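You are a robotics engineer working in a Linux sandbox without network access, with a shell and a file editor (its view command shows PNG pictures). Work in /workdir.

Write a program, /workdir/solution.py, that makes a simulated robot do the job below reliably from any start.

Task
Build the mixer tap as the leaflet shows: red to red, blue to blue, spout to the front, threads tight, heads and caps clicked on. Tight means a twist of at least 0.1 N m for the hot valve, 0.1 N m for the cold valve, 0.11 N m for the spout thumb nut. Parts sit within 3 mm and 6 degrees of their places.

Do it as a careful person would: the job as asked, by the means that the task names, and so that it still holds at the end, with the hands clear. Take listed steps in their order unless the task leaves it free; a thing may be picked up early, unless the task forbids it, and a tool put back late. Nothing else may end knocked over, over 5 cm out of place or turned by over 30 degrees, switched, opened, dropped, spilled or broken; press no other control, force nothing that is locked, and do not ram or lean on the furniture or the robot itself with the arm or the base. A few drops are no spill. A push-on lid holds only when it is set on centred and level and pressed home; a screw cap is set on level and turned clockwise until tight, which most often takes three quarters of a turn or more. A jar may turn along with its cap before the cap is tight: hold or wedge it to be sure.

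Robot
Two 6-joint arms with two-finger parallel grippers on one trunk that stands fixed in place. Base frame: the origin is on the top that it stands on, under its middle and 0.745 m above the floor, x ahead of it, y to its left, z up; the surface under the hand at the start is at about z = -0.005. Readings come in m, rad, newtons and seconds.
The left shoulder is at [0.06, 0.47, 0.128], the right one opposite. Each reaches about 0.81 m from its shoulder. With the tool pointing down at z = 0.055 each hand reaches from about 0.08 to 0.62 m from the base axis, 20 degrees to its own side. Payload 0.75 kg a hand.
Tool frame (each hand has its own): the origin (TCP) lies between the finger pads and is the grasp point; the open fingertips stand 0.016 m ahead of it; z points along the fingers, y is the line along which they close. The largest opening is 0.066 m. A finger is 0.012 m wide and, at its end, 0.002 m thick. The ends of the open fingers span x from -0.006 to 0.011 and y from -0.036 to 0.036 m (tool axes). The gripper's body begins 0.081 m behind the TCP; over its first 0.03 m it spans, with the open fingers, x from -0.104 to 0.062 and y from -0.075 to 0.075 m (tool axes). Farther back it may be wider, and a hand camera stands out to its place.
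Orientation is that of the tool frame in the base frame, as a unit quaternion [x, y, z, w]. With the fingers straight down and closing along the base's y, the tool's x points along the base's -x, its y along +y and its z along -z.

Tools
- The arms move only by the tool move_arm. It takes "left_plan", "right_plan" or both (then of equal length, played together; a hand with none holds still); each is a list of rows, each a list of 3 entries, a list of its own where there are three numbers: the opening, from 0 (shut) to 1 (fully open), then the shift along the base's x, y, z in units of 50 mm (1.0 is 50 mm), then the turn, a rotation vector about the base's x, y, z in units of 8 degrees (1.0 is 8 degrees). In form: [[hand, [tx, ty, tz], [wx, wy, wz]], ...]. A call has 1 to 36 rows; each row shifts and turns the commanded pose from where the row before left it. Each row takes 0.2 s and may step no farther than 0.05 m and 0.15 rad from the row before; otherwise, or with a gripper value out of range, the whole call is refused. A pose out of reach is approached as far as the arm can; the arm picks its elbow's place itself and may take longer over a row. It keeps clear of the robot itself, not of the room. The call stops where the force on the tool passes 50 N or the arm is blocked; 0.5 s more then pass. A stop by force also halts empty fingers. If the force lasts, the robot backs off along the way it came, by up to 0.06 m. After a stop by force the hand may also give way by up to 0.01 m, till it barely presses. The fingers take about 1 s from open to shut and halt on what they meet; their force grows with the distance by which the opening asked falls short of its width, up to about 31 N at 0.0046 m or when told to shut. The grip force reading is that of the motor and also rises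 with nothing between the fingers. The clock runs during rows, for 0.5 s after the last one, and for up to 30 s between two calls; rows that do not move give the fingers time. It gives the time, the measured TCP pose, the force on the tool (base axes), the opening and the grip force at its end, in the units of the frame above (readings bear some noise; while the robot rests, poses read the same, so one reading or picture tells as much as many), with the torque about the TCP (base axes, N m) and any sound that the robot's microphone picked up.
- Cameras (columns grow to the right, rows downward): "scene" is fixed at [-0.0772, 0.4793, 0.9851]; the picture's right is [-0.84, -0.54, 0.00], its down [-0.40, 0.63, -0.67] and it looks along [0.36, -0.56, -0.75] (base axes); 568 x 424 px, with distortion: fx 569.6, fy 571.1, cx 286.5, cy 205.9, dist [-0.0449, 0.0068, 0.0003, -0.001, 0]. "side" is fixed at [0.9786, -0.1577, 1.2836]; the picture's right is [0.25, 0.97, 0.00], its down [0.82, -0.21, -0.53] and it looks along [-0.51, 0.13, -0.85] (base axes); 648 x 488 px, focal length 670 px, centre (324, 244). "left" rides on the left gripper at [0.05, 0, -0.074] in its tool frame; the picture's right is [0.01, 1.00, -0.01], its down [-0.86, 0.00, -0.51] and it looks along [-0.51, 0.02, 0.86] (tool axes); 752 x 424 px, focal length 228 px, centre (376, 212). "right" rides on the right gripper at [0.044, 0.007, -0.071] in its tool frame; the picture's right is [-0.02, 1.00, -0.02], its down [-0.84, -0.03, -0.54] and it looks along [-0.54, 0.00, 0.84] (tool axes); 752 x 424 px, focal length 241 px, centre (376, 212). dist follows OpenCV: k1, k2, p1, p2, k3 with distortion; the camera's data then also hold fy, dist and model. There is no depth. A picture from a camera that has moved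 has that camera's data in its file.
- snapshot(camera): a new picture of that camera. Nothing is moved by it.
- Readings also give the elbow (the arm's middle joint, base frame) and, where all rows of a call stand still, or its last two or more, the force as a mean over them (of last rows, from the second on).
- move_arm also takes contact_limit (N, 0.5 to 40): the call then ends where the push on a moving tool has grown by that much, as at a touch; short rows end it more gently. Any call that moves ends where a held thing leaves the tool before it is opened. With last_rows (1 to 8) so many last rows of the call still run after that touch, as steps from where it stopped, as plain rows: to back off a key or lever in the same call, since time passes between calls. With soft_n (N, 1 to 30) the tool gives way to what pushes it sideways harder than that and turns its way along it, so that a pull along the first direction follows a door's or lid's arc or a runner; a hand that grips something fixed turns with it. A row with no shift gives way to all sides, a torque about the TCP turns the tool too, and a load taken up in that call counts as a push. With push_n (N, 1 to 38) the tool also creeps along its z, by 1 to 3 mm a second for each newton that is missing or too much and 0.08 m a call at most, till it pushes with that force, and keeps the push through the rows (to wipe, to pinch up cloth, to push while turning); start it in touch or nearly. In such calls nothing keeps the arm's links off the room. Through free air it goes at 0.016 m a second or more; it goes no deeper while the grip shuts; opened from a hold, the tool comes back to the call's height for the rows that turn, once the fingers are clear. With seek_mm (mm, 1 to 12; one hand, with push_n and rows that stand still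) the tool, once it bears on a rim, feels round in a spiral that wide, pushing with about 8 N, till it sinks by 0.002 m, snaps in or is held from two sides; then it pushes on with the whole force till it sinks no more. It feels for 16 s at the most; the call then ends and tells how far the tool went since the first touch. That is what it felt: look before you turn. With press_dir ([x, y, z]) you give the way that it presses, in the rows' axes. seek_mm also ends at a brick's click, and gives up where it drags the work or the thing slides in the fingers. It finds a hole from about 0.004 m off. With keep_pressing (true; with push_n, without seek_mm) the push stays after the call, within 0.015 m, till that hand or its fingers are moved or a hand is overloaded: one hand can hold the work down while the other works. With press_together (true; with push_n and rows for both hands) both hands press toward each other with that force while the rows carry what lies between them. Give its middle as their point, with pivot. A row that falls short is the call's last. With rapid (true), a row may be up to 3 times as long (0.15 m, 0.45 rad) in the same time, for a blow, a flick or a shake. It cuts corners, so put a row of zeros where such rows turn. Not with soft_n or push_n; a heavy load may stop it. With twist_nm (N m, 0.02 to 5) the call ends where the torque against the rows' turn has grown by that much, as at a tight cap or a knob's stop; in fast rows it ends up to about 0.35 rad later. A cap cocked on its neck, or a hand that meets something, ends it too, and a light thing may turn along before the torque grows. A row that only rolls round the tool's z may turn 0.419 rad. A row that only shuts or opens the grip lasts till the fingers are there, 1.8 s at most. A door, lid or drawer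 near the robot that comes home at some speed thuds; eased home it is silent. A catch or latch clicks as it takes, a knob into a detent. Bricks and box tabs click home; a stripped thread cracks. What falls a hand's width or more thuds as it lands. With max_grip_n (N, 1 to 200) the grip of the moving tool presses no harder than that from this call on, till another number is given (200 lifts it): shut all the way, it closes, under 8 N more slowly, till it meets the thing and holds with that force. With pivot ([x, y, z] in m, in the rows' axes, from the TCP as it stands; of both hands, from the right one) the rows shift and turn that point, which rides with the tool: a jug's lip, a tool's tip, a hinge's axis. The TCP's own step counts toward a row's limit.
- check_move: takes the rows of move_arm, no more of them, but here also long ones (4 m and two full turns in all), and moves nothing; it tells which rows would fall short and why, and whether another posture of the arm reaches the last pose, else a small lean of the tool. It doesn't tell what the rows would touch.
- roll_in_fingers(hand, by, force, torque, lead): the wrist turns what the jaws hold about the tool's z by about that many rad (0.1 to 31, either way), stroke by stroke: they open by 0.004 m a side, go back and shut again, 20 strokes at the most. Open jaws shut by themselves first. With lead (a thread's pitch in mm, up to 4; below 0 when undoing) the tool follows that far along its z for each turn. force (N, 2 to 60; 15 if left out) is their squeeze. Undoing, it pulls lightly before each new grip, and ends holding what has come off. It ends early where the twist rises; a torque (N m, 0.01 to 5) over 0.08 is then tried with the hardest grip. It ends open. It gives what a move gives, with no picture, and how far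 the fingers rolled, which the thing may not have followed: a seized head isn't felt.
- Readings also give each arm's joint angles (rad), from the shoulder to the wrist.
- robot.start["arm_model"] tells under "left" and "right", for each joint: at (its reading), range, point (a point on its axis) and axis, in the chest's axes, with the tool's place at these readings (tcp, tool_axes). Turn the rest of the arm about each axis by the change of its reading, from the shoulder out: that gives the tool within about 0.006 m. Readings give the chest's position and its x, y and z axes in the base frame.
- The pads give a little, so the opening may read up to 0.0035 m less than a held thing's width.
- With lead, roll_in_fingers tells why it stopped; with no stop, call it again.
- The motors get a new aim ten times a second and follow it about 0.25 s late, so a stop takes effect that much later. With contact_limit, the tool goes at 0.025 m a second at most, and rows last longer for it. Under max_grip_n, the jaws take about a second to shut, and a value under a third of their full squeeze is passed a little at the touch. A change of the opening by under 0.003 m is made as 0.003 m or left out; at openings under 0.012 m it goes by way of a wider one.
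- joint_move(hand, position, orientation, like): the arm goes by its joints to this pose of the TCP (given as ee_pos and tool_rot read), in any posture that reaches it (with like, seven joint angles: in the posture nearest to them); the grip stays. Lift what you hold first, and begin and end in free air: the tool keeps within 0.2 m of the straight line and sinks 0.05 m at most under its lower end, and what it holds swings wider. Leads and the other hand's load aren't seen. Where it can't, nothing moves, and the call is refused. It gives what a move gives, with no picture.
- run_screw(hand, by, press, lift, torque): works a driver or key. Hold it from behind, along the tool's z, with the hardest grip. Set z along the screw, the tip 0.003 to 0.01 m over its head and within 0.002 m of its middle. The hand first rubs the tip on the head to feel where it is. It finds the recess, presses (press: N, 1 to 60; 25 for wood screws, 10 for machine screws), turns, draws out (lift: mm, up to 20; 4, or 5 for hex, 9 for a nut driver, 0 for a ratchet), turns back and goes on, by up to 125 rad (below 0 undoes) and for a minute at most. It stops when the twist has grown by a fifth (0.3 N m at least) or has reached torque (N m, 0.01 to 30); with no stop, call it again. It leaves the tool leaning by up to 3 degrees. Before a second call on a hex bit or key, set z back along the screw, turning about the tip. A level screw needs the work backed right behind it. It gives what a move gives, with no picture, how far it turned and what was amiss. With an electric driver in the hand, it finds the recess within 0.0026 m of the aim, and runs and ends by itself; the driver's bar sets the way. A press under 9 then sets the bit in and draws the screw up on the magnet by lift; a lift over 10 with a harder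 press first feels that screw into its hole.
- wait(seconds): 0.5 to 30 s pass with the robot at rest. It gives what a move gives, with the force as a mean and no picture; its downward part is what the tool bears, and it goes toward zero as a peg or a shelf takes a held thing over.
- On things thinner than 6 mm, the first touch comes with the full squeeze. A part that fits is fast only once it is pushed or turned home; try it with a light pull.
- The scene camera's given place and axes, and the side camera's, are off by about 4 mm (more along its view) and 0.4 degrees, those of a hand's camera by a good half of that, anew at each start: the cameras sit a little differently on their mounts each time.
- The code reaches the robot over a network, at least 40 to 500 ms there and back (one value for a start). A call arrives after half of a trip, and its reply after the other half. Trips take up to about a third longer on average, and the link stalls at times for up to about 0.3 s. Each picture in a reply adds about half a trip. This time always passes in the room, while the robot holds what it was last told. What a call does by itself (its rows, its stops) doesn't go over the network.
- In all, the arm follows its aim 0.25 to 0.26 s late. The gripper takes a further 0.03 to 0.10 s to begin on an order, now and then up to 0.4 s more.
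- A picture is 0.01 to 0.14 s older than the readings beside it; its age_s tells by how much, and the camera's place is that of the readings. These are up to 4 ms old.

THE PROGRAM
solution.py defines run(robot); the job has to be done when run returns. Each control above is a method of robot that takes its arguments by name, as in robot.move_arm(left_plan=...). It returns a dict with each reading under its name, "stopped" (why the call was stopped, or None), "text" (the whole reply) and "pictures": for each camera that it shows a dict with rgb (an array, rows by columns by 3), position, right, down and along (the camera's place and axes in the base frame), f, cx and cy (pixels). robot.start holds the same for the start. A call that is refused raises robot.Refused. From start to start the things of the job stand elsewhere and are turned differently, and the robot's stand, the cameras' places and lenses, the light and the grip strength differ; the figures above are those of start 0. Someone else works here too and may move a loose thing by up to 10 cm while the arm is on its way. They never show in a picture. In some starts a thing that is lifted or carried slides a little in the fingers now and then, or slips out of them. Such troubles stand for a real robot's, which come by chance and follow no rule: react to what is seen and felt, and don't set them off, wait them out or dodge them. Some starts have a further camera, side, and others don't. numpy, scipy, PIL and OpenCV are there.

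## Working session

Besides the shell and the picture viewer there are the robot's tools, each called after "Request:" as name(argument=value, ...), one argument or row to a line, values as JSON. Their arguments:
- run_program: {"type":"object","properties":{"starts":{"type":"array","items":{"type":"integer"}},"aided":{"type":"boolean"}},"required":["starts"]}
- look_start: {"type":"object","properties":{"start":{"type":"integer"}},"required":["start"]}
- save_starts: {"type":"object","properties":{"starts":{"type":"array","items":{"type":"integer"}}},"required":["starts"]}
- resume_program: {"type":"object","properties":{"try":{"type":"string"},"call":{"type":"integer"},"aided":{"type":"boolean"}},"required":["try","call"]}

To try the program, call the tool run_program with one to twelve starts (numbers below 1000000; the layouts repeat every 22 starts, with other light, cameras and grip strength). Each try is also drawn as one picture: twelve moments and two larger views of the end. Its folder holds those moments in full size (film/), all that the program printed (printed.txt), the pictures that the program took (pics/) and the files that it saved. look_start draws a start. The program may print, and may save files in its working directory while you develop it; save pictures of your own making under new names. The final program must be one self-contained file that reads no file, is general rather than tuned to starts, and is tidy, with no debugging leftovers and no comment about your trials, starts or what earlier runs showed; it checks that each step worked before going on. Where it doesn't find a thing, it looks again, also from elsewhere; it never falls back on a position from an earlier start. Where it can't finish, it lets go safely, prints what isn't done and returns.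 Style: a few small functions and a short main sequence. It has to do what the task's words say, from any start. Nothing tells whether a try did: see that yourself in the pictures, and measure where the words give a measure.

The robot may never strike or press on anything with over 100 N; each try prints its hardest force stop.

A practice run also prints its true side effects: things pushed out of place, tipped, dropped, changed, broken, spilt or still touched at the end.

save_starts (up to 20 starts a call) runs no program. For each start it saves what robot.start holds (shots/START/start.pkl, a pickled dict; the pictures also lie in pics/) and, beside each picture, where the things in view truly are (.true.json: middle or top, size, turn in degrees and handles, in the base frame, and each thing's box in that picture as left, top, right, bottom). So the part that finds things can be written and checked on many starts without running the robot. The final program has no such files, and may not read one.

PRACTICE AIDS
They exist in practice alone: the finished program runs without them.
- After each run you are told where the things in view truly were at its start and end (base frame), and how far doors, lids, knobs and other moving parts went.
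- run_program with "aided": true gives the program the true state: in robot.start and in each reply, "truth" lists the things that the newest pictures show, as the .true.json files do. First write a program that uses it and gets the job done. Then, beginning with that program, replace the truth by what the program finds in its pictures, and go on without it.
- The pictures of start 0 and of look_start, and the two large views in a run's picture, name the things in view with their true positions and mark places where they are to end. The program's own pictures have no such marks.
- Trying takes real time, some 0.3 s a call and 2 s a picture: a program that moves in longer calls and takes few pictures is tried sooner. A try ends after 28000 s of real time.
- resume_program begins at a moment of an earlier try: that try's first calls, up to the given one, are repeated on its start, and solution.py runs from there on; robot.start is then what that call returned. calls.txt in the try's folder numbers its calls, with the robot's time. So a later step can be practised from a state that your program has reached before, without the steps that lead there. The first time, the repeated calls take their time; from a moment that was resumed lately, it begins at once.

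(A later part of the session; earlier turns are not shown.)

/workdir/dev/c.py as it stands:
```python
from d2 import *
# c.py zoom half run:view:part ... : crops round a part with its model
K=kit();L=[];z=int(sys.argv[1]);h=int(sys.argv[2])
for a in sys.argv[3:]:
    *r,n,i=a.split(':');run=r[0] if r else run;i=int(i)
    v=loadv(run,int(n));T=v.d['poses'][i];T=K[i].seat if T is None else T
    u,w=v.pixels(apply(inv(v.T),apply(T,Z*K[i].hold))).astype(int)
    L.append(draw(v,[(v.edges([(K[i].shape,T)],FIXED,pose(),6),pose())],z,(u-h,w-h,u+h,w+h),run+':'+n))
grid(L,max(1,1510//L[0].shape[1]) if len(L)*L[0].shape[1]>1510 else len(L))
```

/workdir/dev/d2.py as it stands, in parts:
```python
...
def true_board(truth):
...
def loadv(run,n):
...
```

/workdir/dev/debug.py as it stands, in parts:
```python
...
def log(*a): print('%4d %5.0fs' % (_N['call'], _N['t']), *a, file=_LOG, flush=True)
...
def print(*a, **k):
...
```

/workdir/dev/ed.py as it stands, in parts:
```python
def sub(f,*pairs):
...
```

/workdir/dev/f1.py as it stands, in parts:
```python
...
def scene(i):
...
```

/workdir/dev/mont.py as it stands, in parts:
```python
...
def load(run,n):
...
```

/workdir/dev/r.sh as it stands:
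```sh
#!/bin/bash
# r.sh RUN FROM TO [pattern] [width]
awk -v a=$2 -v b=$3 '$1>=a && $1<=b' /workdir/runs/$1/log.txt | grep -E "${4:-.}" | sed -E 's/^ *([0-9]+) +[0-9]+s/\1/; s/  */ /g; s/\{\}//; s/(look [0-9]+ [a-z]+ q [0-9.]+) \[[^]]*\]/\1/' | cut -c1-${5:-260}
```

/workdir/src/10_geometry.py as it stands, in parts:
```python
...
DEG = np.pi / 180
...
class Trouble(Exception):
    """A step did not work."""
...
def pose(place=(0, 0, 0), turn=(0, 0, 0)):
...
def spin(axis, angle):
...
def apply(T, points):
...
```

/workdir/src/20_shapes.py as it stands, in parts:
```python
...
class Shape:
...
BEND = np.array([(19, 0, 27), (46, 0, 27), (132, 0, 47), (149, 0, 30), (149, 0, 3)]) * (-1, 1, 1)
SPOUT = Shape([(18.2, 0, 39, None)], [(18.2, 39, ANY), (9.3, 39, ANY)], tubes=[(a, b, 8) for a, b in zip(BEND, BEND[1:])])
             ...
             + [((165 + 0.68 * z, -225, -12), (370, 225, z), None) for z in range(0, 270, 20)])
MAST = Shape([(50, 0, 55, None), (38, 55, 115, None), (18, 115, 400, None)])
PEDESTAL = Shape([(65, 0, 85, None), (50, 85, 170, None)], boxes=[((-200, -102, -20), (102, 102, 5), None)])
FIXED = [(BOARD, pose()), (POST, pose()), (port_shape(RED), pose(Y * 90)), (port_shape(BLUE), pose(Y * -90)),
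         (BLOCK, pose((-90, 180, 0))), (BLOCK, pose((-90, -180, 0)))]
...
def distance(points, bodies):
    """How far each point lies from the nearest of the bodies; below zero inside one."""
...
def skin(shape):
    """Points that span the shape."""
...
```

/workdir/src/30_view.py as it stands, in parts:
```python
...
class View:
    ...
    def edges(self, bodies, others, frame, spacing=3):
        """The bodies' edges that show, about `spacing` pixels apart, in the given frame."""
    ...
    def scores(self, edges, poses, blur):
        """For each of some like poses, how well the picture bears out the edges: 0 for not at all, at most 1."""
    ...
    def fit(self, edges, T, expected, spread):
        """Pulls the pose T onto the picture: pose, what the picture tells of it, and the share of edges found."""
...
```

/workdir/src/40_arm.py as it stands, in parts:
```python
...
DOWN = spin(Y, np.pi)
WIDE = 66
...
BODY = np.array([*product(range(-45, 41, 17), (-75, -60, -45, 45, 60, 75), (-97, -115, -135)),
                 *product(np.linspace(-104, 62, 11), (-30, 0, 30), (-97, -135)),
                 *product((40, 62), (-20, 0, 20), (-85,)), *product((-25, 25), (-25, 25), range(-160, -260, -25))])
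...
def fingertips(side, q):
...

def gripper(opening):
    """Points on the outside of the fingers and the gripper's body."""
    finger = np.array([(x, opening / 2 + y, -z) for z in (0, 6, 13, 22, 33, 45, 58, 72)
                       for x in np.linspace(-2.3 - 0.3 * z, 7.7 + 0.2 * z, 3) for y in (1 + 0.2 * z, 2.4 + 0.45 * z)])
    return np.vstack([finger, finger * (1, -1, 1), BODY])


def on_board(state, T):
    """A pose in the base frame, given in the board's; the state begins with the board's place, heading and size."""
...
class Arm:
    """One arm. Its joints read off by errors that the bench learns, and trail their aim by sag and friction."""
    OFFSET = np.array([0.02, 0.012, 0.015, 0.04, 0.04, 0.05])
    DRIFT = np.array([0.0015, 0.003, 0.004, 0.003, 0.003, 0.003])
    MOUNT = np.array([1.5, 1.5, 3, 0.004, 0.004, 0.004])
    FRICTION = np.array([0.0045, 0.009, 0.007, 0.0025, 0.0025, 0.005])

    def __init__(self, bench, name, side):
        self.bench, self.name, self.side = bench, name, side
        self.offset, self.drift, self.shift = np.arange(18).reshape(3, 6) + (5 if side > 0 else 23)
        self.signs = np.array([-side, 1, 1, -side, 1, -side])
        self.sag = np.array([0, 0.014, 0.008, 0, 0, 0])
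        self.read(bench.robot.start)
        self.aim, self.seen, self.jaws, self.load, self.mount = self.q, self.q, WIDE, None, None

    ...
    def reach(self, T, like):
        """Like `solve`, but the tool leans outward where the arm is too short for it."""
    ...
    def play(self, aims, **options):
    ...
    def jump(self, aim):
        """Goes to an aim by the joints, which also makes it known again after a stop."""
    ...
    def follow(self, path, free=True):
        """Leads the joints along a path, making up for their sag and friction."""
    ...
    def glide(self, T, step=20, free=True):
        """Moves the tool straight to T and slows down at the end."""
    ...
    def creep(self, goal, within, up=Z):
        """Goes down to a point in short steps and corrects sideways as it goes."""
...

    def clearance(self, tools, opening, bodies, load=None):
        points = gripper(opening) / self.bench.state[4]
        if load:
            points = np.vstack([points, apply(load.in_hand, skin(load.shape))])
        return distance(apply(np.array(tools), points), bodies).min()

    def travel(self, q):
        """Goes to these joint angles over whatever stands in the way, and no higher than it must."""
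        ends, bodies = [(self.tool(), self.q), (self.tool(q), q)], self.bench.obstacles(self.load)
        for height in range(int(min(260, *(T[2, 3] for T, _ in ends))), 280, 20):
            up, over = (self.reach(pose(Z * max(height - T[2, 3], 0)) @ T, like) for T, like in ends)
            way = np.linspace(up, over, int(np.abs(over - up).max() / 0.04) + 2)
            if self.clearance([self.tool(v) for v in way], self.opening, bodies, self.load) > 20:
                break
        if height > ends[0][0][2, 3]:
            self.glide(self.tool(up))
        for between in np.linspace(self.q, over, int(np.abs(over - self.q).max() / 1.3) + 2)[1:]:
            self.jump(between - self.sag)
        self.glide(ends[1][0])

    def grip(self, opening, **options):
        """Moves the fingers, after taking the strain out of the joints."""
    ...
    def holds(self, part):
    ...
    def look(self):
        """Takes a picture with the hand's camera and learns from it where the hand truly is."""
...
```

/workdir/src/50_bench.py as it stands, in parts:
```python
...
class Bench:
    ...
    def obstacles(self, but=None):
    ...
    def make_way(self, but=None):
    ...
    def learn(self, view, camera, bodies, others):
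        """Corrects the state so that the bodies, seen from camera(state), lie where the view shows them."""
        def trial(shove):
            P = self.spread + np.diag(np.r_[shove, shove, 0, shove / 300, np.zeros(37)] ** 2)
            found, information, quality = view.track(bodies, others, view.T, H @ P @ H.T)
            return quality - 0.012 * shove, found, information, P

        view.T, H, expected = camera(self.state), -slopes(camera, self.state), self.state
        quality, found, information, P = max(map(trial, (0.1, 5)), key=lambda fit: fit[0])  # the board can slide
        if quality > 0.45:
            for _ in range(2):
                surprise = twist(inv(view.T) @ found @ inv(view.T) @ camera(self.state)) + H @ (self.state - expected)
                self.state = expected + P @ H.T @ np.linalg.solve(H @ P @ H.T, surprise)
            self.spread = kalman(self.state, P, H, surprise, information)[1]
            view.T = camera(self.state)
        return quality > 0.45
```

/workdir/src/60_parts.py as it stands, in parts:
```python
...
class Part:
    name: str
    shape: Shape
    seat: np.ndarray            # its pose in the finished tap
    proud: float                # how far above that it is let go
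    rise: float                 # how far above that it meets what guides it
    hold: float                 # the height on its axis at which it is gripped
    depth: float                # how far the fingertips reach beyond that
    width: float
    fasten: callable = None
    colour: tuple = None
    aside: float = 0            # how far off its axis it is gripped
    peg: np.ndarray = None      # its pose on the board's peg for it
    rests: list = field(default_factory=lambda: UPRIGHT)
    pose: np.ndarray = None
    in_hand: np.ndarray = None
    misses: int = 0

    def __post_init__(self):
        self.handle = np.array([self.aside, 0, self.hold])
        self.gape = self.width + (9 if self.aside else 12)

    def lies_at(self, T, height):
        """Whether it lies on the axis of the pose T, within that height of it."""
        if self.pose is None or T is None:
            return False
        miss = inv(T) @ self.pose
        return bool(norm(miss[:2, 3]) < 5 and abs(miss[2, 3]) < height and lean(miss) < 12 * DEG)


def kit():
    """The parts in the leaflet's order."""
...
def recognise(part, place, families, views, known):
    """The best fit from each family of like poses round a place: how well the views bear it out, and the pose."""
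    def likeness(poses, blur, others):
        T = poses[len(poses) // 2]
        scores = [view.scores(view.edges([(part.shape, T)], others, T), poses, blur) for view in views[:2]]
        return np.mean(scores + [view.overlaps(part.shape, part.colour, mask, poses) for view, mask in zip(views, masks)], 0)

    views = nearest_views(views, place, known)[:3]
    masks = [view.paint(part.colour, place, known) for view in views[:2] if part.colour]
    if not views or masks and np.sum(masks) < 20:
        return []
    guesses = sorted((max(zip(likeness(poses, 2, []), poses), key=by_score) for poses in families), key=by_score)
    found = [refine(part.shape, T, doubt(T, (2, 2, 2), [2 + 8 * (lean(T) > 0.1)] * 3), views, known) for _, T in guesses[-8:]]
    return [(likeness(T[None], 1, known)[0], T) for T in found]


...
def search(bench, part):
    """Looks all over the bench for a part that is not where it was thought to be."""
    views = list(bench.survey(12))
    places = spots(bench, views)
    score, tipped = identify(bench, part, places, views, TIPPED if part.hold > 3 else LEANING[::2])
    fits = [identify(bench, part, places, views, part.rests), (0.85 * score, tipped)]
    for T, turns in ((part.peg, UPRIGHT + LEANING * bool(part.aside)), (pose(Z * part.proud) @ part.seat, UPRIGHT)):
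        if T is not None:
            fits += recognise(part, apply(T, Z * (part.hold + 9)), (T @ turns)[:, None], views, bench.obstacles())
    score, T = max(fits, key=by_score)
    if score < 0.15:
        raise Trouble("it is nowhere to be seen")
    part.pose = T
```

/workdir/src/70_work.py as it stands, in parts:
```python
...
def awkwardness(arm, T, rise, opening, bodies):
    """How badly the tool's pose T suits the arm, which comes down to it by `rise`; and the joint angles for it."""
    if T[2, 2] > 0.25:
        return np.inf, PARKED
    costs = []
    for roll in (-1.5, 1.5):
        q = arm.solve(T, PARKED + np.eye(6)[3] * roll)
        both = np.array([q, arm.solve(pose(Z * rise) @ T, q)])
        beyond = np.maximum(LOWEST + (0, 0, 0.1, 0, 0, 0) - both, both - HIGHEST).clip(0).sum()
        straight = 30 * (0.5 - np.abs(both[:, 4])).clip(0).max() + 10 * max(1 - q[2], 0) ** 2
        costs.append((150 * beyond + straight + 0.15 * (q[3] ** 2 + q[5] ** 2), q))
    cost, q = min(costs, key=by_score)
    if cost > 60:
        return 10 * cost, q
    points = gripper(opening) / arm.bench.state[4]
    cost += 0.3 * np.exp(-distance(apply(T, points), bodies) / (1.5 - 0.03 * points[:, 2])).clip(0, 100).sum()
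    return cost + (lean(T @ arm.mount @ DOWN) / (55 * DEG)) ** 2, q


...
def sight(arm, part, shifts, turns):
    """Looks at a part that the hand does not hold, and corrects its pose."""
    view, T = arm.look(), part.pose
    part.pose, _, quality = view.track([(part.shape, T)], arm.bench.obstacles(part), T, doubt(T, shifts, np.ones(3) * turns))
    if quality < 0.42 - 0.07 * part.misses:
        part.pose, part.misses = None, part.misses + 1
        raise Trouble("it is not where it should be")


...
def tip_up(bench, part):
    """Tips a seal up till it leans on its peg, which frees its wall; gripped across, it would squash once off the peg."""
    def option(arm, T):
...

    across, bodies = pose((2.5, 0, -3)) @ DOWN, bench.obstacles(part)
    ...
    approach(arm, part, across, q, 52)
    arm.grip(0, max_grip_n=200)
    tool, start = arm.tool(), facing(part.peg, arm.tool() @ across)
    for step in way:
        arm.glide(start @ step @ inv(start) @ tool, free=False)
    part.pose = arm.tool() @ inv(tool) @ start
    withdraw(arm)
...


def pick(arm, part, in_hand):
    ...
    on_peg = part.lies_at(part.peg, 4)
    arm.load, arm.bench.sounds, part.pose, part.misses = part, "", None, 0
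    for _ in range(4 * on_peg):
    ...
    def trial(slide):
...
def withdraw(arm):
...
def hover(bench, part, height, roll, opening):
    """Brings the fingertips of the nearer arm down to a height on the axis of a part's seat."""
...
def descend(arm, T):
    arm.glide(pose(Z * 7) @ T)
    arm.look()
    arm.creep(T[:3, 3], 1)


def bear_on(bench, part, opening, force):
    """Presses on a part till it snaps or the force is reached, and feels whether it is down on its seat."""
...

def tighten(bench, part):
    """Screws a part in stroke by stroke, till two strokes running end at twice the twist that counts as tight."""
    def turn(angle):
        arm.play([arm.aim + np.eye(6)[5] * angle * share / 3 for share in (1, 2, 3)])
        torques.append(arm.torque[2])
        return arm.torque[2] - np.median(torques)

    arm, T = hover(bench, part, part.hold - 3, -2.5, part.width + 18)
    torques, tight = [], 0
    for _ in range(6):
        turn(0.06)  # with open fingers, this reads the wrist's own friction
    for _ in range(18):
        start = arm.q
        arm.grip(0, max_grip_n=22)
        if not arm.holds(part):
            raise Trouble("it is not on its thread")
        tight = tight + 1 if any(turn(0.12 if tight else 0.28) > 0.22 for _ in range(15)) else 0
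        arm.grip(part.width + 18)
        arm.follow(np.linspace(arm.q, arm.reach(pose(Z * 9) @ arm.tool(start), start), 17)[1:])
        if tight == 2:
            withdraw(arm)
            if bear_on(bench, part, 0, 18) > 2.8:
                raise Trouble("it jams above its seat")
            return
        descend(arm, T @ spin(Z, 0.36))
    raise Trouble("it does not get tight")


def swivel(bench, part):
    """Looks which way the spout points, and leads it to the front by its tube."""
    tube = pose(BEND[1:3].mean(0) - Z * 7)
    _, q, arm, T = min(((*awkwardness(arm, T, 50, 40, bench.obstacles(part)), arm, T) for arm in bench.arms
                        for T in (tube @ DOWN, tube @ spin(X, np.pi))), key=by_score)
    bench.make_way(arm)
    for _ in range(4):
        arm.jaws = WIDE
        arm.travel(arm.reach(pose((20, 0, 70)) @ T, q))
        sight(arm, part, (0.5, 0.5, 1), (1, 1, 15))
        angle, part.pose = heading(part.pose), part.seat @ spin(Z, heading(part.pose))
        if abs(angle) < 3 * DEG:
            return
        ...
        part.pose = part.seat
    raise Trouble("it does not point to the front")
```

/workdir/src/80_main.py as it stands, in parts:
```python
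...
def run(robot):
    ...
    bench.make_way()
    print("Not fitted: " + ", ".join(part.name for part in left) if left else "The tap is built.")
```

View /workdir/v/a.png

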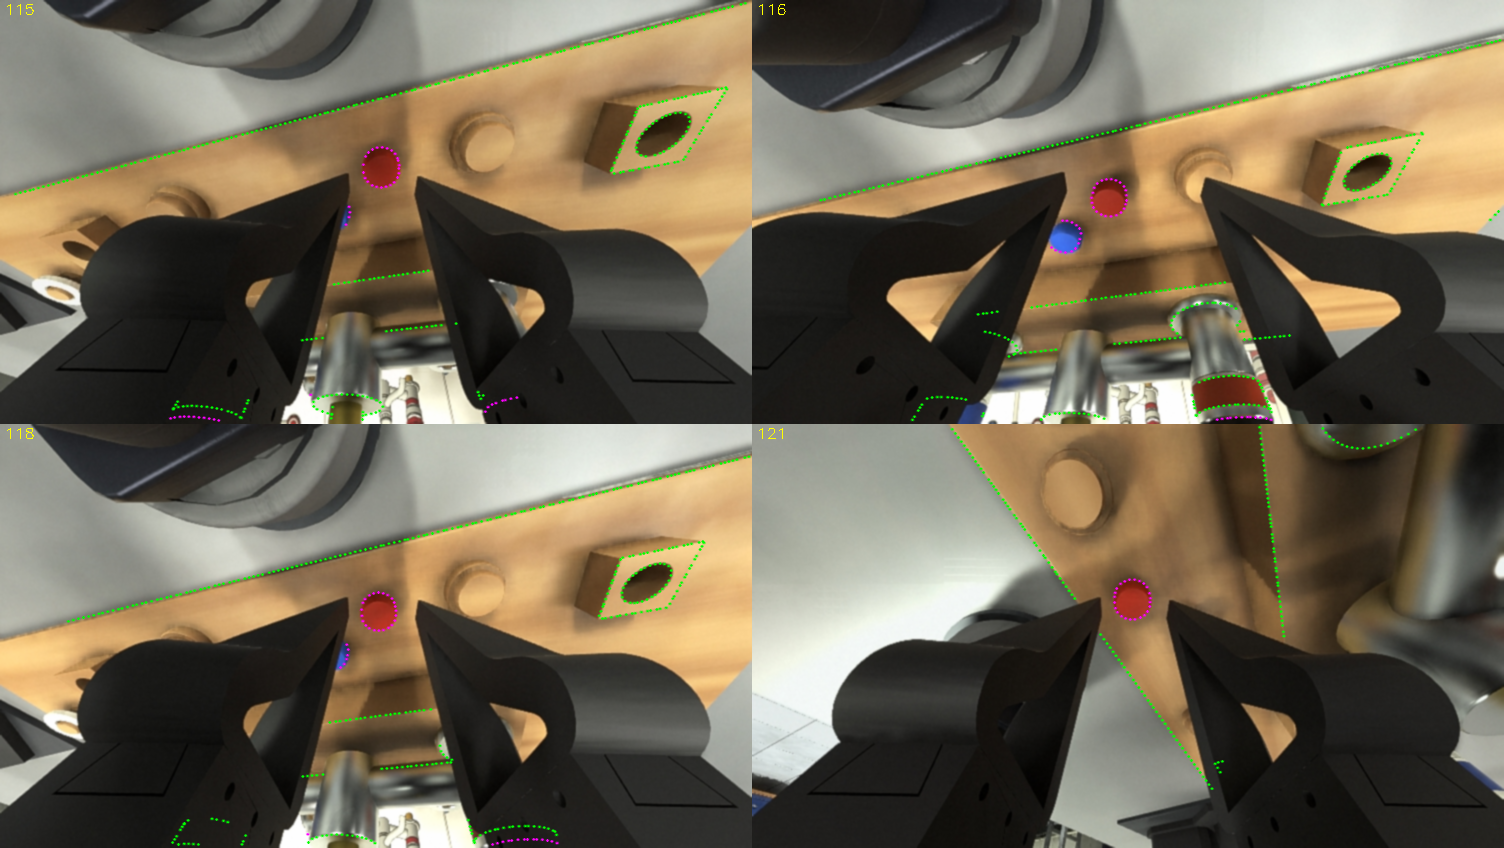

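```bash
cd /workdir/dev && python - <<'E'
from d2 import *
k=np.loadtxt('/workdir/runs/039_start15/k.txt')
v=loadv('039_start15',115);st=v.d['state'];q0=v.d['q']
i=np.abs(k[:,1:7]-q0).sum(1).argmin()
tool=lambda q:on_board(st,fingertips(1,q+st[5:11]+st[11:17]))
np.set_printoptions(precision=1)
for r in k[i-1:i+28]:
    print(tool(r[1:7])[:3,3],tool(r[7:13])[:3,3],(r[1:7]-r[7:13])*1000,r[13:16],r[16:19]*10)
E
```

```text
[-100.    40.9   64.6] [-98.7  39.1  68.2] [-1.1  3.3  6.8 -1.9 -1.9  6.3] [ 0.3 -1.   2.8] [ 1.1 -0.6 -0.9]
[-97.   41.1  29.6] [-94.2  39.8  34. ] [-4.6  6.6  4.5 -1.5 -1.7 -2.7] [-1.  -0.2  1.8] [-0.1  0.3  1.1]
[-96.7  36.4  27.4] [-100.6   38.6   19.6] [  4.4 -12.4  -6.4   6.5   2.7  -6.9] [ 0.6  1.7 12.8] [ -7.9 -10.5   2.1]
[-96.3  35.8  26.8] [-102.1   40.6   19.5] [  6.6  -6.7 -14.2   7.6  -0.1  -5.9] [ 0.8 -5.2 12.8] [ -6.  -11.5   2.3]
[-95.6  35.4  26.2] [-103.8   42.6   19.6] [  8.8  -1.2 -20.8  11.3  -4.5  -2.3] [ 2.5 -9.3 12.3] [-1.1 -8.3  0.4]
[-95.1  35.8  26. ] [-105.9   44.5   19.8] [ 12.8   3.9 -27.8  13.4  -4.    5.3] [  3.8 -13.6  10.4] [ 3.  -5.5 -2.3]
[-95.2  35.9  26. ] [-104.    43.2   20. ] [  8.3   0.  -20.6  15.9  -6.3   2.7] [  3.9 -11.8  11.6] [ 0.9 -6.  -0.7]
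[-95.2  35.9  26. ] [-104.    43.2   20. ] [  8.3   0.  -20.6  15.9  -6.3   2.7] [ 1.4 -5.4 10.6] [-4.3 -9.9 -0.6]
[-95.2  36.   26.1] [-104.    43.3   20. ] [  8.4   0.  -21.   15.9  -5.6   4.7] [  3.4 -10.4   9.9] [-2.3 -6.8 -0.6]
[-95.2  37.7  26.4] [-104.    43.3   20. ] [  8.5  -0.2 -21.7  16.9   3.    4.7] [-0.6  5.6 -0.3] [-1.3 -1.2 -0.1]
[-104.5   49.8   45.4] [-104.4   42.6   66.5] [ -4.3   5.5  63.2  15.9 -66.   -6.9] [ 0.5 -0.3 -5.3] [-0.8 -0.8 -1. ]
[-112.2   58.2   27.2] [-113.2   57.1   39.5] [ -4.8  -0.5  44.3  16.4 -67.2 -11.3] [ 1.6 -7.3 -0.4] [ 0.9 -0.4 -0.8]
[-112.1   59.5   26.3] [-113.2   57.1   39.5] [ -6.   -1.4  49.1  20.7 -68.9 -17.3] [ 0.9 -7.4 -0.6] [ 0.6  0.4 -0.7]
[-118.8   70.9   68.6] [-120.7   64.5   86.4] [ -1.    0.1  59.8  16.2 -61.7 -14.2] [ 0.   0.3 -5.1] [-0.7 -0.4  1.1]
[-109.4   48.6   49.5] [-105.9   48.2   53.5] [-8.3 10.4 -2.5  2.4  5.  -2.7] [-1.2 -1.6  3. ] [1.  0.5 0.4]
[-108.    44.9   28.6] [-101.    46.7   26.1] [-18.2  -3.5  -3.3   6.6   5.  -14.5] [-4.2  4.  11.8] [-13.5 -16.    6.7]
[-103.7   40.3   17.8] [-94.3  44.3  13. ] [-22.8  -9.8  -0.5   4.2  -3.3  -5.2] [-5.3  3.  11.6] [-12.3 -16.2   4. ]
[-103.5   41.6   17.3] [-91.1  41.7  13.5] [-27.  -15.8  13.2   3.8  -2.7 -10.1] [-6.7 15.  10.3] [-17.  -17.6   6.3]
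[-101.9   39.1   16.8] [-88.4  40.8  11.7] [-30.2 -15.5   8.    4.3   0.  -13.3] [-7.7 16.1 12.3] [-16.8 -18.6   6.8]
[-101.    37.4   16.1] [-87.1  44.8   7.1] [-33.9 -13.3  -9.6   4.9   3.7 -14.8] [-6.7  4.4 16.4] [-14.6 -20.5   7.1]
[-100.6   37.5   15.8] [-85.6  46.7   6.2] [-37.4 -12.4 -13.2   5.5   2.5 -14.4] [-7.9  1.6 15.3] [-13.9 -19.    5.6]
[-100.5   37.5   15.8] [-87.2  43.8   9.7] [-32.7  -9.2  -6.2   6.3   0.   -9.4] [-6.5  4.9 12.4] [-13.3 -18.9   3.7]
[-100.5   37.5   15.8] [-87.2  43.8   9.7] [-32.7  -9.2  -6.2   6.3   0.   -7.4] [-6.9  5.9 12.5] [-13.4 -18.8   4.1]
[-100.5   37.5   15.8] [-87.1  43.8   9.7] [-32.9  -9.2  -6.2   6.2   0.   -9.4] [-6.7  6.5 12.9] [-13.3 -18.1   3.6]
[-100.5   40.2   15.9] [-87.1  43.8   9.7] [-31.6  -8.9  -7.1   6.   13.3  -9.4] [-0.6  5.7 -0.8] [-0.9 -0.1 -0.2]
[-88.7  51.7  36.3] [-84.4  44.5  56.1] [-6.4 29.7 19.6  2.9 -5.4 -3.9] [-0.8  0.6 -4.9] [-0.7 -0.9  0.6]
[-79.3  57.6  27.7] [-75.9  58.1  30.4] [-7.4  5.3  0.6  0.1 -1.6 -7.4] [-0.6 -1.5  2.8] [0.2 0.3 0.7]
[-79.9  59.1  26.7] [-75.9  58.1  30.4] [-7.3  7.6  0.7 -0.9  4.3 -2.4] [0.1 1.4 2.1] [-0.7 -0.8 -0.5]
[-65.9  60.8 249.6] [-66.3  61.1 258.2] [ 0.2 14.1  7.2  1.   1.5  5. ] [-2.7 12.5 -7.2] [-1.  -0.5 -0.7]
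```

```bash
cd /workdir/dev && python - <<'E'
from d2 import *
k=np.loadtxt('/workdir/runs/039_start15/k.txt')
v=loadv('039_start15',156);st=v.d['state'];q0=v.d['q']
i=np.abs(k[:,1:7]-q0).sum(1).argmin()
tool=lambda q:on_board(st,fingertips(-1,q+st[23:29]+st[29:35]))
np.set_printoptions(precision=1)
for r in k[i-2:i+16]:
    print(tool(r[1:7])[:3,3],tool(r[7:13])[:3,3],(r[1:7]-r[7:13])*1000,r[13:16],r[16:19]*10)
for run in ('039_start9','039_start10','039_start15'):
    f=open('/workdir/runs/%s/ck.pkl'%run,'rb');S=[]
    try:
        while True:
            c=pickle.load(f);S+= [a['sag'] for a in c[3]]
    except EOFError: pass
    S=np.unique(S,axis=0);print(run,np.percentile(S,(1,10,50,90,99),axis=0).T*1000)
E
```

```text
[  1.2   2.4 189.1] [  2.3   5.1 198.5] [ 2.6  5.7 20.9 -3.9 -5.5  0.4] [-3.5 -9.1 -2.9] [ 1.  -0.6  0.2]
[  1.9   2.  171.3] [ -0.2   3.  176.6] [-5.4  6.4  7.   1.8 -3.8 -2.2] [0.6 1.3 3.3] [-1.1  0.8 -0.1]
[  0.7   1.1 146.2] [ -1.3   1.7 150. ] [-4.7  9.8 -2.8  0.8  4.6 -4.7] [0.9 1.  3.1] [-1.4 -0.4  0.5]
[  0.4   0.8 143.3] [ -1.4   1.5 146.9] [-4.4  9.9 -3.7  1.   6.  -4.6] [0.7 0.3 2.9] [-1.2  0.   1. ]
[  0.4  -0.1 139.7] [ -1.6   0.9 144.3] [-5.  11.6 -3.   0.8  6.4 -4.8] [0.6 2.8 3. ] [-1.   0.1  0.9]
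[  0.6  -0.  137.7] [ -1.6   0.9 144.3] [-4.6 12.1  2.6 -1.  -0.5 -8.8] [0.2 0.  0.4] [ 0.9 -0.9  1. ]
[  0.5  -0.3 137.7] [ -1.6   0.9 144.3] [-4.5 12.4  2.2 -1.   1.1 -7.8] [-0.1  0.8  2. ] [ 0.8 -1.   0.8]
[  0.9  -1.9 135.4] [ -1.6   0.9 144.3] [-4.7 11.6 11.  -4.1 -2.7 -3.8] [-0.3 -1.  -0.9] [ 1.5 -0.1  0.9]
[  0.2  -2.  135.3] [ -1.6   0.9 144.3] [-3.1 12.  10.7 -4.3 -1.1 -5.8] [1.2 2.4 0.6] [-1.  -0.1  0.9]
[ -0.4  -2.4 135.3] [ -1.6   0.9 144.3] [-3.  11.9 10.9 -2.2  1.1 -9.8] [-0.8 -2.3  0.3] [-0.6 -0.2  1.4]
[ -0.4  -2.2 135.3] [ -1.6   0.9 144.3] [-3.  12.2 10.4 -2.3  0.6 -8.8] [-0.6 -3.6  0.3] [1.  0.4 1. ]
[ -0.8  -1.5 134.9] [ -0.5  -0.4 145.5] [ 0.1 19.   4.9 -0.3  0.5  5.2] [-0.1  2.1  0.3] [-0.4 -0.6  0. ]
[ -1.3  -1.1 134.9] [ -0.5  -0.4 145.5] [ 0.6 19.3  4.5  1.5  0.   0.2] [-0.5  0.6  1.1] [ 1.9 -0.4  0.2]
[ -1.5  -0.6 135.2] [ -0.5  -0.4 145.5] [ 0.4 18.6  4.7  3.4 -2.5 -7.8] [-0.7  2.5 -1. ] [-1.4  0.4  1.1]
[ -1.5  -0.  135.1] [ -0.5  -0.4 145.5] [ 1.3 18.9  4.5  1.8 -4.8 -7.8] [ 1.1  5.2 -0.2] [-1.7  1.   1.3]
[ -0.7   0.4 134.8] [ -0.5  -0.4 145.5] [ 1.  19.3  4.8 -0.4 -7.7 -6.8] [3.2 7.6 0.6] [-1.8  1.3  1.1]
[ -0.6   0.3 134.6] [ -0.5  -0.4 145.5] [-0.  18.8  6.2  1.2 -9.2 -7.8] [2.3 6.  0. ] [0.4 0.2 1.3]
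[ -0.2   0.1 134.5] [ -0.5  -0.4 145.5] [  0.1  19.5   5.7  -0.8  -7.9 -13.8] [1.4 3.3 0.4] [-0.9 -0.4  1.3]
039_start9 [[ -4.9  -2.1  -0.3   1.8   4.3]
 [  9.1  12.4  17.7  26.6  31. ]
 [ -6.5   2.1   8.   12.5  17. ]
 [ -9.2  -4.2  -0.4   2.8   8.1]
 [ -6.   -2.3   1.7   6.4  10.8]
 [-20.9  -5.1  -1.1   2.4   6.5]]
039_start10 [[ -9.6  -4.    0.1   2.6   7. ]
 [ -1.7  11.   17.1  23.9  36.4]
 [-18.5   1.7   8.4  14.3  19. ]
 [ -9.5  -5.5  -0.9   2.4   7.4]
 [ -7.5  -4.2   0.6   5.8  16.2]
 [ -9.1  -4.3   0.2   6.8  16.1]]
039_start15 [[-14.7  -2.5   0.    3.3  11.6]
 [ -6.8   9.   16.   24.2  35.8]
 [ -3.8   2.7   7.9  12.8  21.8]
 [-11.2  -6.6  -1.    2.1   6.3]
 [ -7.3  -3.3   1.3   6.6  14.8]
 [ -8.9  -3.4   0.4   9.8  29.9]]
```

```bash
cd /workdir/dev && python - <<'E'
from d2 import *
np.set_printoptions(precision=0)
for run in sorted(glob.glob('/workdir/runs/03[3-9]*')):
    if not glob.glob(run+'/ck.pkl'): continue
    bad=[int(l.split()[0]) for l in open(run+'/log.txt') if "robot's body" in l]
    f=open(run+'/ck.pkl','rb');R=[]
    try:
        while True:
            c=pickle.load(f)
            for a in c[3]:
                g=gripper(a['opening']);P=apply(fingertips(a['side'],a['aim']),g);D=distance(P,[(MAST,pose())])
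                R.append((round(D.min(),1),c[0],c[0] in bad,a['name'],g[D.argmin()],P[D.argmin()]))
    except EOFError: pass
    R.sort(key=lambda r:r[0])
    print(run[-11:],bad)
    for r in [r for r in R if r[2] and r[0]<100]+[r for r in R if not r[2]][:(4 if bad else 1)]: print('  ',*r)
E
python - <<'E'
import cv2
a=cv2.imread('/workdir/start0/pics/000_side.png');cv2.imwrite('/workdir/v/a.png',cv2.resize(a[60:220,240:440],None,fx=5,fy=5,interpolation=cv2.INTER_CUBIC))
E
```

```text
/033_start4 []
   81.7 68 False left [-45. -75. -97.] [110.  46. 115.]
/033_start5 []
   119.3 70 False left [ 40. -75. -97.] [139.  90.  86.]
/034_start4 []
   49.3 65 False left [-104.  -30. -135.] [ 82.  22. 131.]
/034_start5 []
   84.3 60 False left [  40.  -75. -135.] [116. -36. 126.]
/035_start4 []
   51.3 70 False left [-104.  -30. -135.] [ 85.  27. 119.]
/036_start5 []
   159.2 912 False right [ -25.   25. -235.] [177.  11. 294.]
/037_start4 []
   194.0 915 False right [-104.  -30.  -97.] [208. -39. 291.]
/038_start1 []
   -6.5 48 False left [  6. -75. -97.] [ 19.  23. 108.]
/038_start2 []
   117.4 46 False left [-45. -75. -97.] [139.  68. 127.]
/038_start4 []
   53.4 48 False right [  40.   75. -135.] [ 91.   0. 123.]
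/039_start1 []
   -5.8 49 False left [  6. -75. -97.] [ 19.  21. 109.]
039_start10 []
   53.2 1557 False left [-104.  -30.  -97.] [ 85. -29. 128.]
039_start12 []
   152.0 44 False left [-28. -75. -97.] [190.  -3. 115.]
039_start14 []
   64.2 52 False left [  40.  -75. -135.] [ 90.  48. 122.]
039_start15 [81, 82, 105, 106, 107, 109]
   -8.9 81 True left [ 19.  45. -58.] [  1.  -9. 376.]
   -8.9 81 True left [ 19.  45. -58.] [  1.  -9. 376.]
   -2.9 105 True left [ 17.  55. -45.] [  6.  -8. 397.]
   -2.9 105 True left [ 17.  55. -45.] [  6.  -8. 397.]
   2.5 82 True left [ 62.  30. -97.] [ 10.  12. 403.]
   3.8 107 True left [-104.   30.  -97.] [  8.  20. 178.]
   7.6 109 True left [ 19.  61. -58.] [ 21.  -4. 407.]
   8.1 106 True left [-104.   30.  -97.] [  9.  25. 381.]
   -12.5 71 False left [-104.  -30.  -97.] [-10.  23. 103.]
   -11.6 112 False left [-16. -55. -45.] [  5.  -3. 386.]
   -10.3 70 False left [-104.  -30.  -97.] [-12.  25. 105.]
   -9.8 72 False left [-104.  -30.  -97.] [-12.  25. 104.]
/039_start9 []
   66.2 370 False left [ -25.  -25. -235.] [ 88.  -2. 158.]
```

View /workdir/v/a.png

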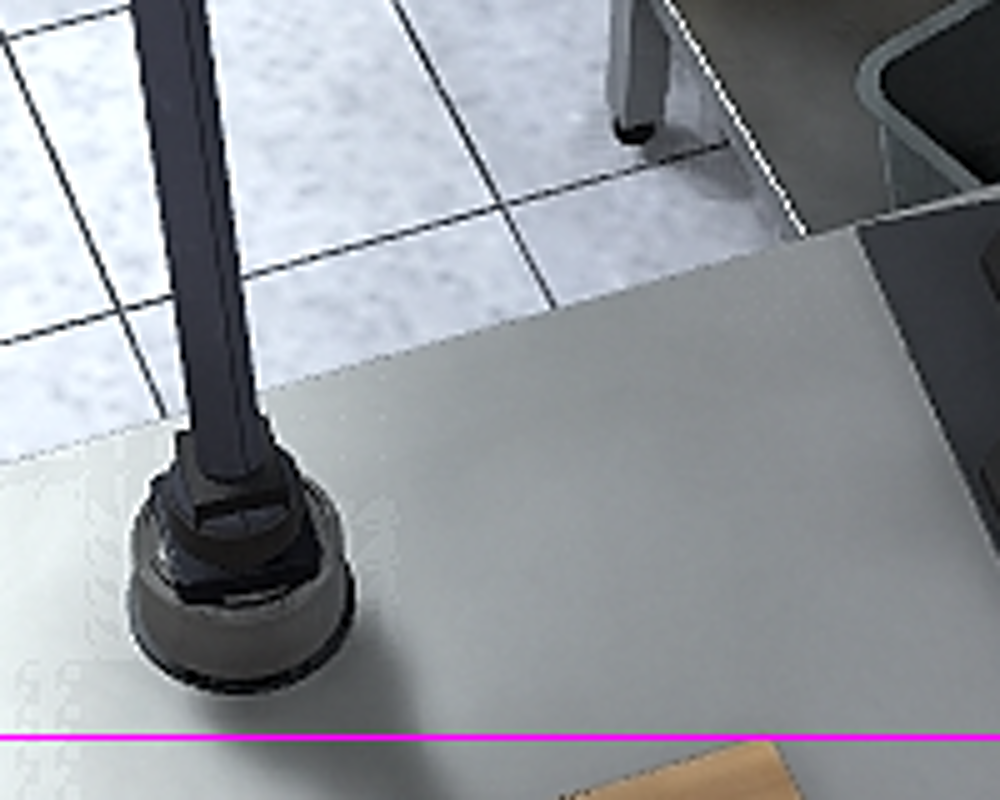

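```bash
cd /workdir/dev && python - <<'E'
from d2 import *
np.set_printoptions(precision=0)
for s in range(22):
    t=json.load(open(glob.glob(f'/workdir/shots/{s}/pics/*scene.true.json')[0]))
    t=t if isinstance(t,list) else t.get('things',t)
    b=true_board(t);print(s,b[:2],round(b[3]/DEG),round(b[4],2),on_board(b,pose())[:2,3],end=' | ')
print()
def bearing(v,part,others):
    R=[]
    for a in np.arange(-75,76)*DEG:
        T=part.seat@spin(Z,a);e=v.edges([(Shape(tubes=SPOUT.tubes),T)],others,T)
        R.append((v.scores(e,T[None],1)[0]*len(e)**.5,a/DEG))
    R.sort(reverse=True);return R[0],next(r for r in R if abs(r[1]-R[0][1])>5)
K=kit();others=FIXED+[(p.shape,p.seat) for p in K[:11]]
np.set_printoptions(precision=1)
for run in ('039_start15','039_start9','039_start10'):
    L=[l for l in open(f'/workdir/runs/{run}/log.txt')]
    ns=[int(L[i-1].split()[3]) for i,l in enumerate(L) if 'sight' in l and ('spout' in l or 'nut' in l)]
    for n in ns[:14]:
        v=loadv(run,n)
        if norm(v.d['tool'][:2,3])<80: t=time.time();print(run,n,v.d['tool'][:3,3],v.d['tool'][0,0].round(),np.array(bearing(v,K[11],others)).ravel(),round(time.time()-t,1))
E
```

```text
0 [315. -71.] 6 1.02 [-299.  101.] | Traceback (most recent call last):
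  File "<stdin>", line 6, in <module>
  File "/workdir/dev/d2.py", line 13, in true_board
    b=[t for t in truth if t['name']=='mixer body'][0];s=b['size'][0]/.2338
      ~~~~~~~~~~~~~~~~~~~~~~~~~~~~~~~~~~~~~~~~~~~~~^^^
IndexError: list index out of range
```

```bash
cd /workdir/dev && cat > t20.py <<'E'
from d2 import *
np.set_printoptions(precision=0)
for s in range(22):
  for f in glob.glob(f'/workdir/shots/{s}/pics/*.true.json'):
    t=json.load(open(f))
    t=t if isinstance(t,list) else t.get('things',t)
    try: b=true_board(t);print(s,b[:2],round(b[3]/DEG),on_board(b,pose())[:2,3],end=' | ');break
    except IndexError: pass
print()
def bearing(v,part,others):
    R=[]
    for a in np.arange(-75,76)*DEG:
        T=part.seat@spin(Z,a);e=v.edges([(Shape(tubes=SPOUT.tubes),T)],others,T)
        R.append((v.scores(e,T[None],1)[0]*len(e)**.5,a/DEG))
    R.sort(reverse=True);return R[0],next(r for r in R if abs(r[1]-R[0][1])>5)
K=kit();others=FIXED+[(p.shape,p.seat) for p in K[:11]]
np.set_printoptions(precision=1)
for run in ('039_start15','039_start9','039_start10'):
    L=[l for l in open(f'/workdir/runs/{run}/log.txt')]
    ns=[int(L[i-1].split()[3]) for i,l in enumerate(L) if 'sight' in l and ('spout' in l or 'nut' in l)]
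    for n in ns[:14]:
        v=loadv(run,n)
        if norm(v.d['tool'][:2,3])<80: t=time.time();print(run,n,v.d['tool'][:3,3],v.d['tool'][0,0].round(),np.array(bearing(v,K[11],others)).ravel(),round(time.time()-t,1))
E
python t20.py
```

```text
0 [315. -71.] 6 [-299.  101.] | 2 [321. -17.] -6 [-310.  -16.] | 3 [329. -84.] -6 [-351.   51.] | 4 [320. -55.] 4 [-323.   79.] | 5 [342. -47.] 1 [-351.   55.] | 6 [244. -67.] 6 [-231.   90.] | 7 [266. -17.] 5 [-258.   39.] | 8 [348. -32.] 4 [-339.   55.] | 9 [334. -51.] 0 [-352.   54.] | 10 [293. -67.] 3 [-283.   80.] | 12 [366. -82.] -2 [-361.   68.] | 13 [287.  -4.] 5 [-305.   31.] | 14 [334. -49.] 7 [-318.   87.] | 15 [201. -30.] -6 [-213.    9.] | 16 [278. -27.] 5 [-273.   51.] | 17 [285.  -8.] 6 [-281.   38.] | 18 [273. -81.] 0 [-262.   78.] | 19 [307. -72.] 5 [-293.   96.] | 20 [374. -55.] 3 [-355.   71.] | 21 [380. -26.] 4 [-369.   51.] | 
039_start15 147 [ -3.6  -1.4 161.9] 1.0 [ 7.3  1.   3.9 -9. ] 0.4
039_start15 148 [-68.6   1.5  99.4] 1.0 [ 9.8  1.   7.2 -8. ] 0.4
039_start15 154 [  0.4   0.8 178.6] -0.0 [ 8.6  1.   7.  -5. ] 0.4
039_start15 166 [ -4.1  -3.3 177.3] 1.0 [ 3.4  5.   2.  -1. ] 0.4
039_start15 184 [  4.2   2.1 193.1] -0.0 [  4.7 -68.    3.7 -74. ] 0.4
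039_start15 185 [ -0.3   2.5 156.3] -0.0 [ 3.  73.   2.5 -4. ] 0.4
039_start15 189 [  0.9   6.  185.9] -0.0 [  3.8  75.    3.7 -67. ] 0.4
039_start15 195 [-69.5   1.4 104.1] 1.0 [  7.1 -68.    5.  -74. ] 0.4
039_start9 157 [ -5.2   0.  148.2] 1.0 [ 9.6  0.   4.3 -6. ] 0.3
039_start9 158 [-67.8   0.3  96.5] 1.0 [ 9.3  0.   5.4 -6. ] 0.4
039_start9 164 [  0.2   0.8 183.2] -0.0 [ 9.7  0.   5.9 -7. ] 0.4
039_start9 177 [-67.7   0.8  96. ] 1.0 [10.1 -1.   4.9 -8. ] 0.4
039_start10 136 [ -3.5   0.3 147.9] 1.0 [ 9.6  1.   4.3 -6. ] 0.3
039_start10 137 [-68.8   0.6  99.3] 1.0 [10.3  0.   5.4 -6. ] 0.4
039_start10 143 [ -0.1  -0.8 180.8] -0.0 [ 7.6  0.   5.4 -7. ] 0.4
039_start10 158 [-67.7   1.8  94.7] 1.0 [ 11.8  -6.    4.9 -15. ] 0.4
039_start10 160 [-71.3  -0.6  92. ] 1.0 [ 12.1  -4.    5.1 -13. ] 0.4
```

```bash
cd /workdir/dev && python - <<'E'
from ed import sub
sub('src/20_shapes.py','MAST = Shape([(50, 0, 55, None), (38, 55, 115, None), (18, 115, 400, None)])','MAST = Shape([(52, 0, 55, None), (40, 55, 115, None), (24, 115, 700, None)])')
sub('src/40_arm.py',
'(-30, 0, 30), (-97, -135))','range(-30, 31, 15), (-97, -135))',
'''    FRICTION = np''','''    SAG = np.array([0, 0.017, 0.008, 0, 0.001, 0])
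    FRICTION = np''',
'''        self.sag = np.array([0, 0.014, 0.008, 0, 0, 0])
''','''        self.sag = self.SAG.copy()
''',
('        ends, bodies = [(self.tool()','    def grip'),
'''        ends, bodies, ways = [(self.tool(), self.q), (self.tool(q), q)], self.bench.obstacles(self.load), []
        for height in range(int(min(260, *(T[2, 3] for T, _ in ends))), 280, 20):
            up, over = (self.reach(pose(Z * max(height - T[2, 3], 0)) @ T, like) for T, like in ends)
            tools = [self.tool(v) for v in np.linspace(up, over, int(np.abs(over - up).max() / 0.04) + 2)]
            ways.append((min(self.clearance(tools, bodies), 20) - 0.01 * height, up, over))
        _, up, over = max(ways, key=by_score)
        if self.tool(up)[2, 3] > self.tool()[2, 3] + 1:
            self.glide(self.tool(up))
        self.sag = self.sag.clip(self.SAG - 0.006, self.SAG + 0.006)
        for between in np.linspace(self.q, over, int(np.abs(over - self.q).max() / 1.3) + 2)[1:]:
            self.jump(between - self.sag)
        self.glide(ends[1][0])

''',
('    def clearance','    def travel'),
'''    def clearance(self, tools, bodies):
        points = gripper(self.opening) / self.bench.state[4]
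        if self.load:
            points = np.vstack([points, apply(self.load.in_hand, skin(self.load.shape))])
        return distance(apply(np.array(tools), points), bodies).min()

''')
sub('src/50_bench.py',
'return quality - 0.012 * shove, found','return quality - 0.027 * shove ** 0.5, found',
'''        quality, found, information, P = max(map(trial, (0.1, 5)), key=lambda fit: fit[0])  # the board can slide
''','''        quality, found, information, P = max(map(trial, (0.1, 5)), key=by_score)  # the board can slide
        if quality < 0.45:
            quality, found, information, P = trial(20)
''')
sub('src/60_parts.py',
'    misses: int = 0\n','    misses: list = field(default_factory=list)  # where it was looked for in vain\n',
'''    return [(likeness(T[None], 1, known)[0], T) for T in found]''',
'''    trust = 0.75 ** sum(norm((miss - place)[:2]) < 25 for miss in part.misses)
    return [(trust * likeness(T[None], 1, known)[0], T) for T in found]''',
'(0.85 * score, tipped)','(0.8 * score, tipped)')
sub('src/70_work.py',
'''    cost += 0.3 * np.exp(-distance(apply(T, points), bodies) / (1.5 - 0.03 * points[:, 2])).clip(0, 100).sum()
''','''    gaps, back = distance(apply(T, points), bodies), -points[:, 2]
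    cost += 0.3 * np.exp(-gaps / (1.5 + 0.03 * back)).clip(0, 100).sum() + (0.06 * back - gaps).clip(0).max()
''',
'''    if quality < 0.42 - 0.07 * part.misses:
        part.pose, part.misses = None, part.misses + 1
''','''    if quality < max(0.42 - 0.07 * len(part.misses), 0.25):
        part.pose, part.misses = None, [*part.misses, apply(T, skin(part.shape).mean(0))]
''',
'''    arm.grip(0, max_grip_n=200)
    if not arm.holds(part):
        raise Trouble("the fingers missed it")
''','''    if part.aside:  # half shut, the fingers clear the peg and can reach round the wall
        arm.grip(part.width + 3)
        arm.creep(apply(arm.tool(), Z * 2.5), 1.5, -arm.tool()[:3, 2])
    arm.grip(0, max_grip_n=200)
    if not arm.holds(part):
        raise Trouble("the fingers missed it")
''',
'part, "", None, 0','part, "", None, []',
('def tighten','    raise Trouble("it does not point'),
'''def tighten(bench, part):
    """Screws a part in stroke by stroke, till two strokes running end well above the twist that counts as tight."""
    def turn(angle):
        arm.play([arm.aim + np.eye(6)[5] * angle * share / 3 for share in (1, 2, 3)])
        torques.append(arm.torque[2])
        return arm.torque[2] - np.median(torques)

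    arm, T = hover(bench, part, part.hold + 6, -2.5, part.width + 18)
    torques, tight = [], 0
    for _ in range(6):
        turn(0.06)  # with open fingers, this reads the wrist's own friction
    for stroke in range(18):
        descend(arm, T @ pose(Z * min(5 + stroke / 2, 8.5), Z * 0.36))
        start = arm.q
        arm.grip(0, max_grip_n=200)
        if not arm.holds(part):
            raise Trouble("it is not on its thread")
        tight = tight + 1 if any(turn(0.12 if tight else 0.28) > 0.18 for _ in range(15)) else 0
        arm.grip(part.width + 18)
        arm.follow(np.linspace(arm.q, arm.reach(pose(Z * 9) @ arm.tool(start), start), 17)[1:])
        if tight == 2:
            withdraw(arm)
            if bear_on(bench, part, 0, 18) > 2.8:
                raise Trouble("it jams above its seat")
            return
    raise Trouble("it does not get tight")


def bearing_of(arm, part):
    """Looks which way the seated spout points."""
    def likeness(angle):
        T = part.seat @ spin(Z, angle)
        edges = view.edges([(Shape(tubes=part.shape.tubes), T)], others, T)
        return view.scores(edges, T[None], 1)[0] * len(edges) ** 0.5

    view, others = arm.look(), arm.bench.obstacles(part)
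    angle = max(np.arange(-72, 72, 0.5) * DEG, key=likeness)
    if likeness(angle) < 4:
        raise Trouble("its tube is not to be seen")
    return angle


def swivel(bench, part):
    """Leads the spout to the front by its tube."""
    def option(arm, T, angle):
        (before, q), (after, _) = (awkwardness(arm, spin(Z, way) @ T, 40, 34, bench.obstacles(part)) for way in (angle, 0))
        return before + after, arm, q, T

    def over_tube(shares, angle):
        forks = [part.seat @ pose(BEND[1] + share * (BEND[2] - BEND[1]) - Z * 7, Z * turn) @ DOWN
                 for share in shares for turn in (0, np.pi)]
        _, arm, q, T = min((option(arm, T, angle) for arm in bench.arms for T in forks), key=by_score)
        bench.make_way(arm)
        arm.jaws = WIDE
        arm.travel(arm.reach(pose(Z * 45, Z * angle) @ T, q))
        return arm, T

    for _ in range(4):
        angle = bearing_of(over_tube([0.2], 0)[0], part)
        if abs(angle) < 2.7 * DEG:
            return
        part.pose = part.seat @ spin(Z, angle)
        arm, T = over_tube([0.2, 0.55, 0.9], angle)
        arm.jaws = 34
        descend(arm, spin(Z, angle) @ T)
        arm.grip(19)
        for way in np.linspace(angle, 0, int(abs(angle) / 0.15) + 3)[1:]:
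            arm.glide(spin(Z, way) @ T, free=False)
        arm.creep(T[:3, 3] + Y * np.sign(angle), 0.7)
        part.pose = part.seat
        withdraw(arm)
''',
'''    arm.glide(pose(Z * 7) @ T)
    arm.look()
''','''    arm.glide(pose(Z * 7) @ T)
    if not arm.look().located:
        raise Trouble("the tap is not where it was")
''')
sub('src/80_main.py',
'''    print("Not fitted: " + ", ".join(part.name for part in left) if left else "The tap is built.")''',
'''    print("Not done: " + ", ".join(part.name for part in bench.parts if part in left) if left else "The tap is built.")''')
E
cd ..; for r in runs/039*; do grep -E ' look ' $r/log.txt | awk '{print ($7<0.45)?"bad":($7<0.52)?"low":"ok"}' | sort | uniq -c | tr '\n' ' '; echo; done; grep -h -E ' look ' runs/039*/log.txt | awk '$7<0.52' | sed -E 's/\[[^]]*\]//' | awk '{$2="";$3="";print}' | head -40;  dev/g.sh 039_start14 'none q'
```

```text
     34 ok 
      1 low     161 ok 
     59 ok 
     62 ok 
      9 bad       5 low     220 ok 
    177 ok 
1552   161 left q 0.51 tool [-84.6 2.5 52. ]
87   16 left q 0.51 tool [-102.2 106.1 36. ]
108   18 left q 0.00 tool [-259.5 -48.5 426.9]
373   59 left q 0.50 tool [-11.8 89.5 132.9]
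1002   116 left q 0.51 tool [-110.5 60.4 25.1]
1008   118 left q 0.47 tool [-107.5 45.7 28.5]
1497   165 right q 0.16 tool [ -2. -1. 147.8]
1508   166 right q 0.30 tool [ -4.1 -3.3 177.3]
1517   167 left q 0.43 tool [-17.8 131.7 202.5]
1520   168 left q 0.36 tool [-133.4 207.7 202.8]
1523   169 left q 0.38 tool [-20.8 298. 202.6]
1527   170 left q 0.51 tool [ 91. 185.6 195.9]
1536   172 right q 0.42 tool [-125.1 -196.4 202.6]
1540   173 right q 0.41 tool [ -48.2 -295.2 202.1]
1768   212 right q 0.00 tool [ 371.1 -300.3 52.2]
== 039_start14
57 sight [-104.2 102.1 10.5 lean 31.9 to 135] -> none q 0.41 hot seal
200 sight [-99.4 -108.4 9.9 lean 32.0 to -90] -> none q 0.41 cold seal
```

```bash
cd /workdir/dev && ./r.sh 039_start14 55 58; ./r.sh 039_start14 198 201;  ./r.sh 039_start14 40 48 ; python c.py 5 70 039_start14:11:0 31:1
```

```text
55 grip 53.6  -> 53.6 0.1 tool [-103.2 101.6 8.8] scale 1.015
57 look 11 left q 0.64 tool [-108.6 110.3 44.6]
57 sight [-104.2 102.1 10.5 lean 31.9 to 135] -> none q 0.41 hot seal
57 TRUE hot seal [-100.3 106. 12.6] foot 10.6 tilt 33 yaw 201
57 SAY hot seal: it is not where it should be
198 grip 53.6  -> 53.6 0.0 tool [-101.1 -107.2 9.7] scale 1.017
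200 look 34 right q 0.71 tool [-101.9 -118. 46.5]
200 sight [-99.4 -108.4 9.9 lean 32.0 to -90] -> none q 0.41 cold seal
200 TRUE cold seal [-101.1 -108.8 11.6] foot 9.7 tilt 33 yaw 191
200 SAY cold seal: it is not where it should be
41 look 10 left q 0.60 tool [-97.6 98.4 26.4]
41 sight [-100.1 99.9 8.3 lean 0.3 to -55] -> [-100.2 99.9 8.4 lean 0.3 to -54] q 0.71 hot seal
45 creep 0.1 -0.9 7.6 | -0.1 -0.5 4.8 | -0.3 0.0 1.8 | -0.4 -0.1 0.0
47 grip 0.0 {'max_grip_n': 200} -> 37.6 33.0 tool [-99.6 100. 5.6] scale 1.015
```

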